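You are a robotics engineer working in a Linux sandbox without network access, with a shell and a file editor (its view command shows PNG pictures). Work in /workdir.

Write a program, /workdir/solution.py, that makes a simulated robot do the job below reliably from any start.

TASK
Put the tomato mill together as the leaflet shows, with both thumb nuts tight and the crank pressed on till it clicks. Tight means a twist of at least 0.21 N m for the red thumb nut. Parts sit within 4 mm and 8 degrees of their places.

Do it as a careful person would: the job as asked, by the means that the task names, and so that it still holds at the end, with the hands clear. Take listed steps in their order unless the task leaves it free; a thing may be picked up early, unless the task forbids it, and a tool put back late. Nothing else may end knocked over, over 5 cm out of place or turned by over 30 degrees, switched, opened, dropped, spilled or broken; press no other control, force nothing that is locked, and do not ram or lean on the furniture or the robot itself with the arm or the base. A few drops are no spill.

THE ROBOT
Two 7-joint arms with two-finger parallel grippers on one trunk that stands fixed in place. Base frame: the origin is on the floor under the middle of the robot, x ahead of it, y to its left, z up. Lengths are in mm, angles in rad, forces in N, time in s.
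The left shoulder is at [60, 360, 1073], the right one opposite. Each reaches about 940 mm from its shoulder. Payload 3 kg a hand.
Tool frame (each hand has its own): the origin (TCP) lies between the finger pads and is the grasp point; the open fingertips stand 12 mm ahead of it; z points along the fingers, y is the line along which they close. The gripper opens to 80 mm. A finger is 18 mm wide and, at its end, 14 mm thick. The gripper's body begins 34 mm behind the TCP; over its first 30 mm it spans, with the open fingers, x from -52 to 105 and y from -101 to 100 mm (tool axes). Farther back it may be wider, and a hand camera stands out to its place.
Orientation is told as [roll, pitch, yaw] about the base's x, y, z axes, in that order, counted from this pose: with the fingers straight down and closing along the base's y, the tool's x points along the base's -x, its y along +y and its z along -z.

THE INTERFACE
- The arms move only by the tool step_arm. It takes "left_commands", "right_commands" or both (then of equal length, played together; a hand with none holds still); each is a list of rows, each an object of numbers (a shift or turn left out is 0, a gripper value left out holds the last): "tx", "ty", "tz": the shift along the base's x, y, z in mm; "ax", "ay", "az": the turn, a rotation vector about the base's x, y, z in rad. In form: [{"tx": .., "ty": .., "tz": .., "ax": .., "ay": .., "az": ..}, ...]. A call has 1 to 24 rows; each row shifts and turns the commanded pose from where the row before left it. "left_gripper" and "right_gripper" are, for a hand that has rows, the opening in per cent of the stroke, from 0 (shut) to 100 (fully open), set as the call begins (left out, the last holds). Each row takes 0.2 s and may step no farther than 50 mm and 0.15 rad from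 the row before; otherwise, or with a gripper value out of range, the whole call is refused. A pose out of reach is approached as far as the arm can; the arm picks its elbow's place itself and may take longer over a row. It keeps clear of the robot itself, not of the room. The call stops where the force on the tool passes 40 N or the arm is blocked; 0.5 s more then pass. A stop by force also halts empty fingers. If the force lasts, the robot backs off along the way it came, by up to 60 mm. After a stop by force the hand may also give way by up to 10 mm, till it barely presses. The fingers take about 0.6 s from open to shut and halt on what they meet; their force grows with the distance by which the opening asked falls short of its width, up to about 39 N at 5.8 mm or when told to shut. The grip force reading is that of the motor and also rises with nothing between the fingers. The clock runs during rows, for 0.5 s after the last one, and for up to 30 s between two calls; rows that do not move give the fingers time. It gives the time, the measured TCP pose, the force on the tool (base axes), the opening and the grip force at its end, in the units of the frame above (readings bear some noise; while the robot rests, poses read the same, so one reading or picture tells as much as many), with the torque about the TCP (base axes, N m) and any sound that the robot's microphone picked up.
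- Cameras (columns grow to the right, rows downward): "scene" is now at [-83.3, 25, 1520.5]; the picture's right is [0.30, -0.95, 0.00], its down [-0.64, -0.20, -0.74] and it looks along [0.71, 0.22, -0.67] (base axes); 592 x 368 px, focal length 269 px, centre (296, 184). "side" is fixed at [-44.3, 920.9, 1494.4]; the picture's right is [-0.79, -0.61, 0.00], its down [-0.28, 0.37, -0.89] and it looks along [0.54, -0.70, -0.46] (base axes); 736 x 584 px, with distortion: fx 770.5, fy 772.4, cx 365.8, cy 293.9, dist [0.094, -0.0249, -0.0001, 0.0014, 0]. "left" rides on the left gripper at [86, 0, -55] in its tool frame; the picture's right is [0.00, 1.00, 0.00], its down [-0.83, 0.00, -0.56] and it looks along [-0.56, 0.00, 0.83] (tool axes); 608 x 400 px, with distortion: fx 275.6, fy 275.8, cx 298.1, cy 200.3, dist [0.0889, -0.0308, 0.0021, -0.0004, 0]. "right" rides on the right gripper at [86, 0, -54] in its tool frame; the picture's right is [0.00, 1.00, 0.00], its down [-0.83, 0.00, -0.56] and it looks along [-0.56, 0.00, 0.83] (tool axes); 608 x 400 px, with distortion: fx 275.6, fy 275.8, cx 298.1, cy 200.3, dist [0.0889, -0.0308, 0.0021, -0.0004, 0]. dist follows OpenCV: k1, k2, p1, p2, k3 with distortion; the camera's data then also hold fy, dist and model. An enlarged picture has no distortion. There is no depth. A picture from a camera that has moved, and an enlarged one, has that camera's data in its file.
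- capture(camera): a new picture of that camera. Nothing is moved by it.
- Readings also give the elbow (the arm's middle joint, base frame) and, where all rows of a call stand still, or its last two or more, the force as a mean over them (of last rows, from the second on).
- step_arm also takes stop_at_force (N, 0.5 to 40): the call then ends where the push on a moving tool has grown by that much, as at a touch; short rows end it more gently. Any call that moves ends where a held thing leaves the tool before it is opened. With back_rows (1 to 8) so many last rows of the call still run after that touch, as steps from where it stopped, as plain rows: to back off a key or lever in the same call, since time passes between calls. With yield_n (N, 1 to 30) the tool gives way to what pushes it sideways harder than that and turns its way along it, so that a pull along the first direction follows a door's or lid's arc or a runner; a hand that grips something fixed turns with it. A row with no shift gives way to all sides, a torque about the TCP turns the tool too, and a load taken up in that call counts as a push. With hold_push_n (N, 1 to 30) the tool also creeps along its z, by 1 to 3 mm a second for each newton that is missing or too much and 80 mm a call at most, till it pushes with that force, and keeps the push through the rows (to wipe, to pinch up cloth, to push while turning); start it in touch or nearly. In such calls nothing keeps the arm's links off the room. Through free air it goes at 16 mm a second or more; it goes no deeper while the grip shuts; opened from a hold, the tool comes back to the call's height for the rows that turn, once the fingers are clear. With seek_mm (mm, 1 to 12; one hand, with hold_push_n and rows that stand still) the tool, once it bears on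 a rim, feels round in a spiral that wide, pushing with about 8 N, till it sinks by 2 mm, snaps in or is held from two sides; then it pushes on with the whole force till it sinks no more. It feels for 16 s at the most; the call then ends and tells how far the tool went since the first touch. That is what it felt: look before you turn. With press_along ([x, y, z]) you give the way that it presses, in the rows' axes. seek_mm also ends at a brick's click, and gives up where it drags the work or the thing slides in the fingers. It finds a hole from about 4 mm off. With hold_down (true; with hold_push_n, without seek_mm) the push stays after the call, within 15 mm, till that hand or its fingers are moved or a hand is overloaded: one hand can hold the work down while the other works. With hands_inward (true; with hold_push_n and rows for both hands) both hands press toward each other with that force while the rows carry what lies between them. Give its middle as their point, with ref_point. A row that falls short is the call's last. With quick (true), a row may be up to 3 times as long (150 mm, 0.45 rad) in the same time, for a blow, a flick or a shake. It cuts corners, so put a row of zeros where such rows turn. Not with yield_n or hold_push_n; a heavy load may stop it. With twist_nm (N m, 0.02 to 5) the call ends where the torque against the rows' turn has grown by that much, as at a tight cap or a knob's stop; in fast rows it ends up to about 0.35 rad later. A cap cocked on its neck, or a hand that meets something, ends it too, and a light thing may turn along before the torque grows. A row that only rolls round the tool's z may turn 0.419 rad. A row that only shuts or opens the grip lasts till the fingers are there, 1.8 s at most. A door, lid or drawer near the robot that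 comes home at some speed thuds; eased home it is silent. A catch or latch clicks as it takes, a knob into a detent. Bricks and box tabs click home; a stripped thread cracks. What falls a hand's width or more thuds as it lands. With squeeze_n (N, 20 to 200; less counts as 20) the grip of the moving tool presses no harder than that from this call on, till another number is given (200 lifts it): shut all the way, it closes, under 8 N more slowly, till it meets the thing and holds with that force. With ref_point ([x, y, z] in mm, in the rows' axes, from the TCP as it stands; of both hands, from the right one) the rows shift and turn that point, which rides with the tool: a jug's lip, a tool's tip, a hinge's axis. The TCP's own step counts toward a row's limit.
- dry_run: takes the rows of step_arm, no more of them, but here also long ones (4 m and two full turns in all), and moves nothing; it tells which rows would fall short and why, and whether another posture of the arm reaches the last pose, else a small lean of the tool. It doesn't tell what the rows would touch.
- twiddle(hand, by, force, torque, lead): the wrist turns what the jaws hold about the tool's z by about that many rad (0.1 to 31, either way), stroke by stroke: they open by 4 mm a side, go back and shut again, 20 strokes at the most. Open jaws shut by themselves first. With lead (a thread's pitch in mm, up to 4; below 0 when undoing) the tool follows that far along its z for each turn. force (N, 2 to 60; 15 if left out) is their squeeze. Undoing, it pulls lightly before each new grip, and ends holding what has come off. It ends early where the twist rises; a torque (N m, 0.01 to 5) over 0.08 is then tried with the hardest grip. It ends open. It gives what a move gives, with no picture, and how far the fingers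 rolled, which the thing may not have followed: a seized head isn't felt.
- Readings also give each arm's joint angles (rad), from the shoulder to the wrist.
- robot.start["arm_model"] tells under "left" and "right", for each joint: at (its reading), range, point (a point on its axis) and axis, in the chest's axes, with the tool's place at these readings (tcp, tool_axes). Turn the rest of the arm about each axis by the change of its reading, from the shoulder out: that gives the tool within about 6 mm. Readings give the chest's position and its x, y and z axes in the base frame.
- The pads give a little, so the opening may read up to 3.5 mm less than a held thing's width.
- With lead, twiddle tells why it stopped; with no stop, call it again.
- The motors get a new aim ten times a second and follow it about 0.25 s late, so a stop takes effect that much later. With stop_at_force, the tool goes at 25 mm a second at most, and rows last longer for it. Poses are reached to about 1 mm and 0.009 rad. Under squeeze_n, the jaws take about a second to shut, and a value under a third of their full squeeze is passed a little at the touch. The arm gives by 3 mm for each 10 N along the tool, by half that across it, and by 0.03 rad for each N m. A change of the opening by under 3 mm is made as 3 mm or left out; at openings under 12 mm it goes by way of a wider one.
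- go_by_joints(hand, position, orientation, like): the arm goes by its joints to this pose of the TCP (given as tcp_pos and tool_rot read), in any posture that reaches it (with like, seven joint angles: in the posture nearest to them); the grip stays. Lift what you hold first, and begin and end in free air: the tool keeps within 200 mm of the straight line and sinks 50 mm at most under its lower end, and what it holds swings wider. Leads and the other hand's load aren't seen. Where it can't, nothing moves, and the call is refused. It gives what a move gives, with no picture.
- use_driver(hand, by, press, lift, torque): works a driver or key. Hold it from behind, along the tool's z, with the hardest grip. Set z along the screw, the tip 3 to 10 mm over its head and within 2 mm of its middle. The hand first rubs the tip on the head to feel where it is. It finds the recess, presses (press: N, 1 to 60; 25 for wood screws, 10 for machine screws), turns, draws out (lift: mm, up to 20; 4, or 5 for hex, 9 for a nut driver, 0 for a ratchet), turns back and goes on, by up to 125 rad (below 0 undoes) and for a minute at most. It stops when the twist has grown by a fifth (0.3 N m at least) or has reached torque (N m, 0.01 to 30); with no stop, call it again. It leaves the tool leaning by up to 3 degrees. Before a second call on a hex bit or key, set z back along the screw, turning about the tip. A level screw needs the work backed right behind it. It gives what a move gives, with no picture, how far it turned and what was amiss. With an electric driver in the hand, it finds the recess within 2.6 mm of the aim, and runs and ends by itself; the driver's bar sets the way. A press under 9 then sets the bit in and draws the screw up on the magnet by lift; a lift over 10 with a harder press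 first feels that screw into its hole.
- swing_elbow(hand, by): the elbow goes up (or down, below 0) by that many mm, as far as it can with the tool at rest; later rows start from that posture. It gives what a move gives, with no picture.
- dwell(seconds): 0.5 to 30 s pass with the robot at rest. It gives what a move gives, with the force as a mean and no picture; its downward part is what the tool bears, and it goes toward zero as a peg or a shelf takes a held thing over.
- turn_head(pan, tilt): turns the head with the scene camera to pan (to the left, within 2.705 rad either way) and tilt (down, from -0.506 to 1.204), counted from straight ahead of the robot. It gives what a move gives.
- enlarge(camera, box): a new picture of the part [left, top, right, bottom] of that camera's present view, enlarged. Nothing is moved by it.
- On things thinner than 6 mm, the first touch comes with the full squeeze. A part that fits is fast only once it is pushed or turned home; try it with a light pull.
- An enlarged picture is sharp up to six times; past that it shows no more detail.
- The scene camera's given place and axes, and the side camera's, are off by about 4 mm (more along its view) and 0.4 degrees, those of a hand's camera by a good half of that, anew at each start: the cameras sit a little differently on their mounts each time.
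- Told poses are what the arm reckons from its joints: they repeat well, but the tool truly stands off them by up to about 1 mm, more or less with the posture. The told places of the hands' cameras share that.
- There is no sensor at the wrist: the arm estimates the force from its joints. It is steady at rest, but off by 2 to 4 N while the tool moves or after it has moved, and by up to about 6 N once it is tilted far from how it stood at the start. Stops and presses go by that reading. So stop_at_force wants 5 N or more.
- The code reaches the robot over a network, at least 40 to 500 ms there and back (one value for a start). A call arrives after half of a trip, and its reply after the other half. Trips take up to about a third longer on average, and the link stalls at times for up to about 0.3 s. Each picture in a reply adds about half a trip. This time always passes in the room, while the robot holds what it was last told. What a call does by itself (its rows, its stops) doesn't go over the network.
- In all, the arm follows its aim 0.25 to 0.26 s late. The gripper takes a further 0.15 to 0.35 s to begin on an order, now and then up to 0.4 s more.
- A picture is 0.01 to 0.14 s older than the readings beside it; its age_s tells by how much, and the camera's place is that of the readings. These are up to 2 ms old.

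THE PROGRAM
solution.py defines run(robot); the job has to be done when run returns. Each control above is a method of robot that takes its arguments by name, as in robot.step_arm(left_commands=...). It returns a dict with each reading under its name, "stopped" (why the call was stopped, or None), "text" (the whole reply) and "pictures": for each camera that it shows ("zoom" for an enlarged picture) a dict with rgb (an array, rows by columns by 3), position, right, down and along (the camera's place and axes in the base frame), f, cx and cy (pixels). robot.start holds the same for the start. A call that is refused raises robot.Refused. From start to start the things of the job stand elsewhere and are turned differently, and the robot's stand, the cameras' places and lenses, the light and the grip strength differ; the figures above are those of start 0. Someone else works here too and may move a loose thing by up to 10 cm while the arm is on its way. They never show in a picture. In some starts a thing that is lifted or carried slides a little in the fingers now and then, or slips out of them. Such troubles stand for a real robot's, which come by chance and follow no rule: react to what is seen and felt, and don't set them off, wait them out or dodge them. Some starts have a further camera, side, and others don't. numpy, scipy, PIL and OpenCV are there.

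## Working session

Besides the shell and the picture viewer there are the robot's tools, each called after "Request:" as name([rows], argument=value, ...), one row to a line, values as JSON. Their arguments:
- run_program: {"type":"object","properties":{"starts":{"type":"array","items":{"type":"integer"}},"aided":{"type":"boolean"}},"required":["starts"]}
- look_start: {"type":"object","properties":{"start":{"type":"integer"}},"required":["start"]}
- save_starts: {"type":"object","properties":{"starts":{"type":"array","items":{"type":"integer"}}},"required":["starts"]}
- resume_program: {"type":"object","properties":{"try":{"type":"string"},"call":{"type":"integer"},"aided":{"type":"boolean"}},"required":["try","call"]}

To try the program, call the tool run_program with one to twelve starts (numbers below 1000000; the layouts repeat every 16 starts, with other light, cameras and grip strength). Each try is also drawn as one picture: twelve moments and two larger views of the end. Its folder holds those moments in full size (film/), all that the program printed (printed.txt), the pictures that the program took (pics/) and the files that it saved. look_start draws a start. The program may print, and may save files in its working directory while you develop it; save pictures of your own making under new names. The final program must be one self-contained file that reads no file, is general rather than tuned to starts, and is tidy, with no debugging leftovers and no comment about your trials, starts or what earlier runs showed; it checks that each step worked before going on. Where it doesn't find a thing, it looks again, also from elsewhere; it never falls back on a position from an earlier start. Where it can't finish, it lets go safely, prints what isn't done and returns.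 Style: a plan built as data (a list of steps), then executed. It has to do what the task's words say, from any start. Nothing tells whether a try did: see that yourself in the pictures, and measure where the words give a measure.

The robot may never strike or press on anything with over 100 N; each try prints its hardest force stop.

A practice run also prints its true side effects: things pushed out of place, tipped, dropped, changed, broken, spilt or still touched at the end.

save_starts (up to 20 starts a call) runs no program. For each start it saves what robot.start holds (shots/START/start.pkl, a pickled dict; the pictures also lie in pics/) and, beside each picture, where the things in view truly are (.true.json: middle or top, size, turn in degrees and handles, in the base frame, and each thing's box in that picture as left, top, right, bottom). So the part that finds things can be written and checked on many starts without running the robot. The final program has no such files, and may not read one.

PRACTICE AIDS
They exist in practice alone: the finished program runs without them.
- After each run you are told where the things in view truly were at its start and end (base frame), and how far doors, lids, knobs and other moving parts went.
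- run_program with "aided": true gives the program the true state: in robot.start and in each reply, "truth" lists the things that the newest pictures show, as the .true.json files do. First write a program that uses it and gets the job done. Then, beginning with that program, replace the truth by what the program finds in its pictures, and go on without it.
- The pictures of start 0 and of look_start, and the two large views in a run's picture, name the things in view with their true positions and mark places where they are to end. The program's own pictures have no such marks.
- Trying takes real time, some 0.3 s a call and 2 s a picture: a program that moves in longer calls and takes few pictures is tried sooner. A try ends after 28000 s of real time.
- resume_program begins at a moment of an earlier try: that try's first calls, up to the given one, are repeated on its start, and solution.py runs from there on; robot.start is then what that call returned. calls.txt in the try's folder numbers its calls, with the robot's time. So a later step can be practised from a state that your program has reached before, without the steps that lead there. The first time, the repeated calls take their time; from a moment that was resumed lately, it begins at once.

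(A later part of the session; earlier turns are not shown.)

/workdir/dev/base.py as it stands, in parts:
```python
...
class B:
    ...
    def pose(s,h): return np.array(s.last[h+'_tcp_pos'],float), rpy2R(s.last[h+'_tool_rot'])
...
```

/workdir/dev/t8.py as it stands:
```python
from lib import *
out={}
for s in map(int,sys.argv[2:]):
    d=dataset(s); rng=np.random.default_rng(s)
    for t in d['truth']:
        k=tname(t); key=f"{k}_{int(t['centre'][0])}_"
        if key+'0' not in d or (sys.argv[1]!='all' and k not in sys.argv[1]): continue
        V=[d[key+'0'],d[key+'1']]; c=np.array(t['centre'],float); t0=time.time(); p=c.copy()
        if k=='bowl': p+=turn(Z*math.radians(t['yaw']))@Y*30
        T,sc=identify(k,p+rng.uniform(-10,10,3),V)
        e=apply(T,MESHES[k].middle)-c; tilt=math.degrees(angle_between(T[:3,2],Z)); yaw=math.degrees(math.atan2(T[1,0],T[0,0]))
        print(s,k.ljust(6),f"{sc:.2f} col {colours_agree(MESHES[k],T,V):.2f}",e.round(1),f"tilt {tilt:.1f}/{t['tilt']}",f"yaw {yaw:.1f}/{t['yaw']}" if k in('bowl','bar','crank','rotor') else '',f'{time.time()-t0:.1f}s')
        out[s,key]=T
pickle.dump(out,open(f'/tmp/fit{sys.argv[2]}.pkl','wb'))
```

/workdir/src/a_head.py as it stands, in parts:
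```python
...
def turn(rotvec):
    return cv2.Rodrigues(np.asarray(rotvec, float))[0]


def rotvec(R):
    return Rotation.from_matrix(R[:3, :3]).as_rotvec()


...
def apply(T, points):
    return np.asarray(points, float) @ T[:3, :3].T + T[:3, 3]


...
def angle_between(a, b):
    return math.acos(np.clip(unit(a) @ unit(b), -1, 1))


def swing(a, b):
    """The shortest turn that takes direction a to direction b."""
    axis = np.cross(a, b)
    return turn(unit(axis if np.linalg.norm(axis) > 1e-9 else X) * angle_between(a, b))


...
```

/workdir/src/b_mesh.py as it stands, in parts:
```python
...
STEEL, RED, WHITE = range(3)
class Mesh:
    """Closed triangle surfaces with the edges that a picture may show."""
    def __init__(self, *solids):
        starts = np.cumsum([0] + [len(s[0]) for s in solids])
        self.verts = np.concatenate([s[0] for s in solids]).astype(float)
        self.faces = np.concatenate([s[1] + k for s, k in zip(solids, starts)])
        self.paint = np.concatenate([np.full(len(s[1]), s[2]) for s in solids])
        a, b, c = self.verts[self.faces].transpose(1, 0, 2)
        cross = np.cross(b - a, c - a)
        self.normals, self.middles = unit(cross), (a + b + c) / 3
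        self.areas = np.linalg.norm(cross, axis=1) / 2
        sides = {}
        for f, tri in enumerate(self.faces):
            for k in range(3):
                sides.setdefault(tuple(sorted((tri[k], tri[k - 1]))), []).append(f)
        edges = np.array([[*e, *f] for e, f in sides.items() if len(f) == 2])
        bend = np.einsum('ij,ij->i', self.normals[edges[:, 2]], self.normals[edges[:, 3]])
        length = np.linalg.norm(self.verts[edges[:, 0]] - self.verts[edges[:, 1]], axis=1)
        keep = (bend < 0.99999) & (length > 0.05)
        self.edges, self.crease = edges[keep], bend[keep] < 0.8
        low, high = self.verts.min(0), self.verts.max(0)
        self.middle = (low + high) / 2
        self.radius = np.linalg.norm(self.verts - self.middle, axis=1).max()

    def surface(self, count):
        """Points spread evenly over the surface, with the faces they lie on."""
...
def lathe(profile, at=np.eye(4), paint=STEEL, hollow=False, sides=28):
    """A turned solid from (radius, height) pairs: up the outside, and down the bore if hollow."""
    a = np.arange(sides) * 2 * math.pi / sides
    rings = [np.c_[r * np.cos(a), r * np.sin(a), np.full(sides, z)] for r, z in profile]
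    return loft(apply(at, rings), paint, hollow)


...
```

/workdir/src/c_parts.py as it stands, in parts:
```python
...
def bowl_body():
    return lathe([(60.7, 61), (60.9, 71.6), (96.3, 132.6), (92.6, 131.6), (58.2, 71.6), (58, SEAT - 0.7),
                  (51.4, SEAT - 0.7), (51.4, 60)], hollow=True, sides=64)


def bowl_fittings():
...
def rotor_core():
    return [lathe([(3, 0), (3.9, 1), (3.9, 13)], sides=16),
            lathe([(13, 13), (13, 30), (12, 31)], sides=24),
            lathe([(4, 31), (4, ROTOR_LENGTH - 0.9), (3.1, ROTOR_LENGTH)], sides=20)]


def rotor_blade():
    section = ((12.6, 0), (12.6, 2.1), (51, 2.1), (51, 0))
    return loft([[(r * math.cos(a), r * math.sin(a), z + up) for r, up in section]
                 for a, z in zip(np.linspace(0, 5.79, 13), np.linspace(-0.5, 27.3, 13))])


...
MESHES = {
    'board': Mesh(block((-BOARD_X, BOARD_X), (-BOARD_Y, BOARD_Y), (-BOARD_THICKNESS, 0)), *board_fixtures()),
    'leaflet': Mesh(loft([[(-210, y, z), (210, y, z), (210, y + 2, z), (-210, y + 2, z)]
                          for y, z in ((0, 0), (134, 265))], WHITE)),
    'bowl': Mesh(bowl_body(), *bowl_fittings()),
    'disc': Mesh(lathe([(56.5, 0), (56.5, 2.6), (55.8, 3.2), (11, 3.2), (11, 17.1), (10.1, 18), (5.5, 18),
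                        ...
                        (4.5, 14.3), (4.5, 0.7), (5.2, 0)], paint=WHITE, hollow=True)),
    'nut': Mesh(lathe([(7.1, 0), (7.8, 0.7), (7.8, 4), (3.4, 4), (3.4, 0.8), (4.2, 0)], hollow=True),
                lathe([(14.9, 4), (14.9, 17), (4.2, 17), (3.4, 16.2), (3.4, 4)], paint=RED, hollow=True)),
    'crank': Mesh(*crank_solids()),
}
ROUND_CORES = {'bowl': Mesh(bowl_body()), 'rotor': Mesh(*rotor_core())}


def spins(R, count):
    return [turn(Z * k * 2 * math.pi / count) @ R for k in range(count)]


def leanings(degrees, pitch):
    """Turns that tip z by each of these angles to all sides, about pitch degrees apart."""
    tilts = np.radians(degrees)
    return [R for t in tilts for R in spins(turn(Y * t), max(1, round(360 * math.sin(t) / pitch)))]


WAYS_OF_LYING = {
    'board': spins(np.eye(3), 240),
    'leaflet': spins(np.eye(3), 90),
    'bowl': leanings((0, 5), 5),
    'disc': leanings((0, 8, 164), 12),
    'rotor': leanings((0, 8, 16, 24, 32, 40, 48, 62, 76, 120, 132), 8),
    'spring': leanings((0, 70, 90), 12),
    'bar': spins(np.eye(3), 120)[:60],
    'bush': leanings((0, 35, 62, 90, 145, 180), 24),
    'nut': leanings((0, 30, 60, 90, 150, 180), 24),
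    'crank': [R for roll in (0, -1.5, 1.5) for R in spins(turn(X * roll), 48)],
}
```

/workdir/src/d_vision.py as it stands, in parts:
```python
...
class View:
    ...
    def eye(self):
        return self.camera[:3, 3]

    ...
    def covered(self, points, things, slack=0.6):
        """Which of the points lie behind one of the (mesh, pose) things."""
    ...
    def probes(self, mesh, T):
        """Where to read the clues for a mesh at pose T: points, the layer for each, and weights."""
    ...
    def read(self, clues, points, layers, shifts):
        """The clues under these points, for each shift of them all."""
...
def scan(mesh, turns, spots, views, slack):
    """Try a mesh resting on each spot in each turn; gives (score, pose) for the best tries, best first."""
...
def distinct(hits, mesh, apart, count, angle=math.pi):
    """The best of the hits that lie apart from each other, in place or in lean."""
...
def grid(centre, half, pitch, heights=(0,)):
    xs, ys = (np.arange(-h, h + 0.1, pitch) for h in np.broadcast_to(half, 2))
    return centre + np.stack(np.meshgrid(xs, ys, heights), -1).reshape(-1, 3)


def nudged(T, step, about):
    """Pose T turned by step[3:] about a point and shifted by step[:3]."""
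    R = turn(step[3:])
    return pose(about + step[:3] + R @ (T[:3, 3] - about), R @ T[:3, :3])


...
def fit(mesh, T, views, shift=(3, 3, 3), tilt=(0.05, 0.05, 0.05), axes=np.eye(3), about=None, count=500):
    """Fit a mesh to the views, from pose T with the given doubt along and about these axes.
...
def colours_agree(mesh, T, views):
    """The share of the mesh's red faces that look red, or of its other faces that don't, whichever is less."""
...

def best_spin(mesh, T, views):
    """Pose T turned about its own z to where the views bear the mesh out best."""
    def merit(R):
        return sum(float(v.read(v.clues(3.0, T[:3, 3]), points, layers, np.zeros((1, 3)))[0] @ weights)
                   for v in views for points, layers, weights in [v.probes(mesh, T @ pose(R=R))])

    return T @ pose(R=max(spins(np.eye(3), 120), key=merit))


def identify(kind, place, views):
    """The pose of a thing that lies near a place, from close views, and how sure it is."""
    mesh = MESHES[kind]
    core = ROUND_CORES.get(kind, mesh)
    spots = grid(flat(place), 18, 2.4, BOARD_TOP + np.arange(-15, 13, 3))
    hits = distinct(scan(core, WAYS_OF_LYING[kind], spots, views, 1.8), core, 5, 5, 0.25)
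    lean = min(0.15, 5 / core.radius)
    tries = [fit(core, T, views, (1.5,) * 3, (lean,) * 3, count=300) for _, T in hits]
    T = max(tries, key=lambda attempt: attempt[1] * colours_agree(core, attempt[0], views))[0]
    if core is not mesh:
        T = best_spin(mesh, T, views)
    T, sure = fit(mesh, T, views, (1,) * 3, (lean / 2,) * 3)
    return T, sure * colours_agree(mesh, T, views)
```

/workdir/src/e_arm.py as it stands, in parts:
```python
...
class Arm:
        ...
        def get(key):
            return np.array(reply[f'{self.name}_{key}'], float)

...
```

```bash
cd /workdir && python3 - <<'EOF'
s=open('src/b_mesh.py').read()
s=s.replace('''        self.radius = np.linalg.norm(self.verts - self.middle, axis=1).max()
''','''        self.radius = np.linalg.norm(self.verts - self.middle, axis=1).max()
        self.cloud = np.r_[self.verts, self.surface(int(np.clip(self.areas.sum() / 12, 200, 2500)))[0]]
''')
open('src/b_mesh.py','w').write(s)

s=open('src/c_parts.py').read()
a=s.index("    'nut': Mesh("); b=s.index("    'crank': Mesh(")
s=s[:a]+"""    'nut': Mesh(lathe([(6.8, 0), (7.5, 0.7), (7.5, 4), (3.25, 4), (3.25, 0.8), (4.05, 0)], hollow=True),
                lathe([(14.35, 4), (14.6, 5), (14.6, 16), (14.35, 17), (4.05, 17), (3.25, 16.2), (3.25, 4)],
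                      paint=RED, hollow=True)),
"""+s[b:]
s=s.replace("ROUND_CORES = {'bowl': Mesh(bowl_body()), 'rotor': Mesh(*rotor_core())}",
"""ROUND_CORES = {'bowl': Mesh(bowl_body()), 'rotor': Mesh(*rotor_core())}
TRIMMINGS = {'bowl': Mesh(*bowl_fittings()), 'rotor': Mesh(rotor_blade())}""")
a=s.index("WAYS_OF_LYING")
s=s[:a]+"""WAYS_OF_LYING = {
    'board': spins(np.eye(3), 240)[160:201],
    'leaflet': spins(np.eye(3), 90)[56:80],
    'bowl': leanings((0, 5), 5),
    'disc': leanings((0, 8), 12),
    'rotor': leanings((0, 8, 16, 24, 32, 40, 48, 62, 76, 120, 132), 8),
    'spring': leanings((0, 70, 90), 12),
    'bar': spins(np.eye(3), 120)[:60],
    'bush': leanings((0, 35, 62, 90, 145, 180), 24),
    'nut': leanings((0, 30, 60, 90, 150, 180), 24),
    'crank': [R for roll, dip in ((0, 0), (-1.43, 0), (1.43, 0), (-1.75, 0.2), (1.75, 0.2))
              for R in spins(turn(Y * dip) @ turn(X * roll), 48)],
}


"""
open('src/c_parts.py','w').write(s)

s=open('src/d_vision.py').read()
a=s.index("def best_spin(")
s=s[:a]+'''def best_spin(kind, T, views):
    """Pose T turned about its own z to where the views show what stands out from the thing's round core."""
    def merit(R):
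        total = 0.0
        for view in views:
            points, layers, weights = view.probes(TRIMMINGS[kind], T @ pose(R=R))
            seen = ~view.covered(points, [(ROUND_CORES[kind], T)])
            clues = view.clues(3.0, T[:3, 3])
            total += view.read(clues, points[seen], layers[seen], np.zeros((1, 3)))[0] @ weights[seen]
        return total

    return T @ pose(R=max(spins(np.eye(3), 120), key=merit))


def refine(kind, T, views, doubt=1.5):
    """Fit a thing from a nearly right pose, and stand it straight if it nearly is. Gives the pose and how sure it is."""
    mesh = MESHES[kind]
    swivel = min(0.15, 3 * doubt / mesh.radius)
    lean = 0.01 if kind == 'bar' else swivel
    T, sure = fit(mesh, T, views, (doubt,) * 3, (lean, lean, swivel), about=(0, 0, mesh.middle[2]))
    if kind not in ROUND_CORES and angle_between(T[:3, 2], Z) < min(0.1, 2 / mesh.radius):
        T = nudged(T, np.r_[0, 0, 0, rotvec(swing(T[:3, 2], Z))], apply(T, mesh.middle))
        T, sure = fit(mesh, T, views, (0.7,) * 3, (1e-4, 1e-4, swivel / 3))
    return T, sure * colours_agree(mesh, T, views)


def identify(kind, guess, views):
    """The pose of a thing that lies anyhow near a guessed pose, from close views, and how sure it is."""
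    mesh = MESHES[kind]
    core = ROUND_CORES.get(kind, mesh)
    under = np.r_[apply(guess, core.middle)[:2], apply(guess, mesh.verts)[:, 2].min()]
    spots = grid(under, 18, 2.4, np.arange(-18, 19, 3))
    hits = distinct(scan(core, WAYS_OF_LYING[kind], spots, views, 1.8), core, 5, 5, 0.25)
    if core is mesh:
        tries = [refine(kind, T, views) for _, T in hits]
    else:
        T = max((fit(core, T, views, (1.5,) * 3, (0.06,) * 3) for _, T in hits), key=lambda t: t[1])[0]
        tries = [refine(kind, best_spin(kind, T, views), views)]
    return max(tries + [refine(kind, guess, views)], key=lambda t: t[1])


'''
open('src/d_vision.py','w').write(s)
EOF
cd dev && sed -i 's/T,sc=identify(k,p+rng.uniform(-10,10,3),V)/p[2]=754; T,sc=identify(k,pose(p+rng.uniform(-10,10,3)-flat(MESHES[k].middle)*(k!="bowl")),V)/' t8.py
export OMP_NUM_THREADS=1 OPENBLAS_NUM_THREADS=1; python3 t8.py bowl,bar,nut,crank,disc 0 1 2 3 4 5 6 7 > /tmp/o1 & python3 t8.py bowl,bar,nut,crank,disc 8 9 10 11 12 13 14 15 > /tmp/o2; wait; cat /tmp/o1 /tmp/o2 | sort -s -k2,2 | sed 's/ col [0-9.]*//; s/tilt //; s/yaw //; s/  */ /g' | paste - - -
```

```text
0 bar 0.71 [ 0.4 -0.3 1.3] 0.0/0 90.3/-90.0 0.8s	1 bar 0.73 [0. 1.1 0.4] 0.0/0 90.1/-90.0 0.7s	2 bar 0.77 [1. 0.2 1.5] 0.0/0 89.9/-90.0 0.8s
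3 bar 0.75 [0.6 0.4 0.7] 0.0/0 89.9/-90.0 0.8s	4 bar 0.78 [-0.8 1.4 -0.7] 0.0/0 90.1/-90.0 0.8s	5 bar 0.78 [ 0.1 -0.7 0. ] 0.0/0 90.2/-90.0 0.8s
6 bar 0.76 [0.1 0.5 1. ] 0.0/0 90.0/-90.0 0.7s	7 bar 0.74 [ 0.3 -0.2 -0.5] 0.0/0 89.3/-91.0 0.8s	8 bar 0.78 [ 0.9 -0.3 1.3] 0.0/0 90.2/-90.0 0.8s
9 bar 0.77 [ 1.8 -1. 1. ] 0.0/0 89.5/-90.0 0.8s	10 bar 0.79 [ 0.5 -0. 1.7] 0.0/0 91.6/-88.0 0.8s	11 bar 0.74 [0.7 0.1 0.5] 0.0/0 89.1/-91.0 0.8s
12 bar 0.80 [ 0.8 -0. 2. ] 0.0/0 89.8/-90.0 0.8s	13 bar 0.77 [0.5 0.1 1.6] 0.0/0 90.0/-90.0 0.7s	14 bar 0.71 [-1.2 -0.5 1. ] 0.0/0 91.2/-89.0 0.9s
15 bar 0.80 [ 0.7 -0. 1.1] 0.0/0 89.9/-90.0 0.8s	0 bowl 0.66 [-0.2 -1.2 2.5] 0.7/0 -89.9/-90.0 1.0s	1 bowl 0.77 [-0.7 -0.1 1.1] 0.2/0 -90.0/-90.0 0.9s
2 bowl 0.75 [-0.6 -1.6 2. ] 0.2/0 -90.2/-90.0 1.0s	3 bowl 0.71 [ 0.1 -0.7 3. ] 0.4/0 -90.1/-90.0 0.8s	4 bowl 0.76 [-0.2 0.5 1.6] 0.1/0 -90.1/-90.0 1.0s
5 bowl 0.81 [ 0.4 0.7 -0.6] 5.3/5 176.8/177.0 0.9s	6 bowl 0.77 [-0.3 0.6 1.9] 0.2/0 -89.9/-90.0 1.0s	7 bowl 0.68 [-1.4 -1.8 2.7] 0.4/0 -90.9/-91.0 1.0s
8 bowl 0.76 [-0.8 -1.2 1.5] 0.5/0 -89.9/-90.0 0.9s	9 bowl 0.73 [ 0.4 -0.5 2.6] 0.1/0 175.2/175.0 0.9s	10 bowl 0.75 [-0.8 -0.4 2.4] 0.3/0 -88.4/-88.0 1.0s
11 bowl 0.64 [-0.7 -1.4 4.7] 0.8/0 -91.7/-91.0 0.9s	12 bowl 0.66 [-0.4 -1.5 3. ] 0.7/0 -90.5/-90.0 1.0s	13 bowl 0.79 [-1. -0.8 2.7] 0.3/0 -89.9/-90.0 0.9s
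14 bowl 0.65 [-0.4 -1.6 3.7] 0.3/0 -89.1/-89.0 0.9s	15 bowl 0.77 [-0.5 0.3 0.6] 0.6/0 92.2/92.0 1.0s	0 crank 0.65 [ 0.3 0.3 -0.8] 84.1/82 93.9/93.0 1.4s
1 crank 0.59 [-0.2 0.8 -0.7] 84.0/82 -101.9/-102.0 1.4s	2 crank 0.69 [1.1 0.2 1.4] 96.6/97 -164.8/-165.0 1.5s	3 crank 0.63 [ 1.7 1.3 -3.5] 81.1/82 111.5/109.0 1.4s
4 crank 0.67 [-2.1 0.9 -1.1] 84.2/82 -113.5/-114.0 1.3s	5 crank 0.66 [ 0. -0.7 -0.8] 82.5/82 36.7/37.0 1.4s	6 crank 0.68 [ 0.1 -0. 0.1] 103.2/103 -133.4/-134.0 1.5s
7 crank 0.69 [ 0.2 -0.4 -2. ] 83.9/82 -151.4/-151.0 1.5s	8 crank 0.69 [ 0.3 -0.4 0.3] 81.6/82 -54.8/-55.0 1.4s	9 crank 0.77 [ 1.4 -0.8 -0.2] 82.2/82 -36.3/-36.0 1.4s
10 crank 0.64 [0.7 0. 0.4] 84.3/82 43.4/43.0 1.4s	11 crank 0.73 [ 0.7 0.2 -1.3] 82.2/82 155.5/155.0 1.4s	12 crank 0.65 [ 1.2 0.7 -1.2] 81.7/82 -176.4/-177.0 1.3s
13 crank 0.70 [-0.4 -0.6 1. ] 81.8/82 -53.9/-54.0 1.5s	14 crank 0.55 [-0.7 -0.5 1.1] 83.3/82 25.8/26.0 1.4s	15 crank 0.64 [ 0.8 -0.6 0.9] 82.4/82 41.4/41.0 1.5s
0 disc 0.68 [1.4 0.5 0.8] 2.0/0 0.4s	1 disc 0.71 [-0.2 0.3 -0.6] 0.0/0 0.7s	2 disc 0.72 [ 0.3 -0.1 0.2] 0.0/0 0.7s
3 disc 0.67 [ 0.3 -0.3 0.9] 0.0/0 0.7s	4 disc 0.64 [1. 1.3 0. ] 0.0/0 0.7s	5 disc 0.80 [ 0.5 0.6 -1.5] 0.0/0 0.6s
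6 disc 0.64 [ 1.7 0.6 -0.3] 0.0/0 0.8s	7 disc 0.64 [-0.2 0.2 3.9] 2.5/0 0.5s	8 disc 0.65 [-0.3 -0.6 -0.5] 0.0/0 0.7s
9 disc 0.67 [-0.2 -1.3 1.6] 0.0/0 0.6s	10 disc 0.60 [-0.9 0.2 1.1] 0.0/0 0.7s	11 disc 0.70 [ 0.9 -2.3 0.2] 0.0/0 0.7s
12 disc 0.58 [-0. -0.3 1.2] 0.0/0 0.7s	13 disc 0.68 [ 0.4 -0.3 0.6] 0.0/0 0.7s	14 disc 0.62 [ 1.3 -0.1 2.7] 2.6/0 0.5s
15 disc 0.66 [ 0.1 1.3 -1.3] 0.0/0 0.6s	0 nut 0.64 [-0.1 -0.3 1.1] 0.0/0 0.8s	0 nut 0.68 [ 0.2 -0.2 1.4] 0.0/0 0.7s
1 nut 0.48 [-0.4 0.6 0.2] 0.0/0 0.7s	1 nut 0.51 [-0.1 0.9 0.3] 0.0/0 0.7s	2 nut 0.63 [ 0.7 -0. 1.7] 0.0/0 0.7s
2 nut 0.70 [0.9 0.1 1.9] 0.0/0 0.8s	3 nut 0.74 [0.4 0.4 0.8] 0.0/0 0.7s	3 nut 0.84 [0.3 0.5 0.7] 0.0/0 0.8s
4 nut 0.67 [-1.4 0.4 0.2] 0.0/0 0.8s	4 nut 0.61 [-2.4 0.6 1.9] 90.5/90 0.6s	5 nut 0.78 [-0.4 0.2 1. ] 0.0/0 0.8s
5 nut 0.83 [-0.4 -0. 0.5] 0.0/0 0.7s	6 nut 0.83 [-0.2 0.4 1.7] 0.0/0 0.8s	6 nut 0.72 [0.1 0.3 1.1] 0.0/0 0.8s
7 nut 0.56 [-0.5 -0.7 0.2] 0.0/0 0.8s	7 nut 0.66 [-0.2 0.2 -0.5] 0.0/0 0.8s	8 nut 0.83 [0.6 0.2 1.8] 0.0/0 0.7s
8 nut 0.79 [ 0.4 -0.1 1.9] 0.0/0 0.8s	9 nut 0.81 [ 1.3 -0.7 0.4] 0.0/0 0.7s	9 nut 0.84 [ 1.5 -1. 1. ] 0.0/0 0.8s
10 nut 0.61 [0.7 0.3 1.7] 0.0/0 0.7s	10 nut 0.83 [0.2 0.6 2.6] 0.0/0 0.8s	11 nut 0.70 [ 0.6 0.3 -0.2] 0.0/0 0.8s
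11 nut 0.85 [0.3 0.3 0.2] 0.0/0 0.8s	12 nut 0.59 [0.2 0.3 0.4] 31.7/35 0.6s	12 nut 0.53 [0.7 0.2 0.8] 0.0/0 0.7s
13 nut 0.82 [-0.1 -0. 2.3] 0.0/0 0.8s	13 nut 0.63 [ 0. -0.3 1.7] 0.0/0 0.7s	14 nut 0.60 [-0.9 -0. 1.8] 0.0/0 0.8s
14 nut 0.55 [-0.3 0.2 1.5] 0.0/0 0.7s	15 nut 0.75 [0.5 0. 2. ] 0.0/0 0.8s	15 nut 0.57 [ 0.3 -0.1 2.2] 0.0/0 0.7s
```

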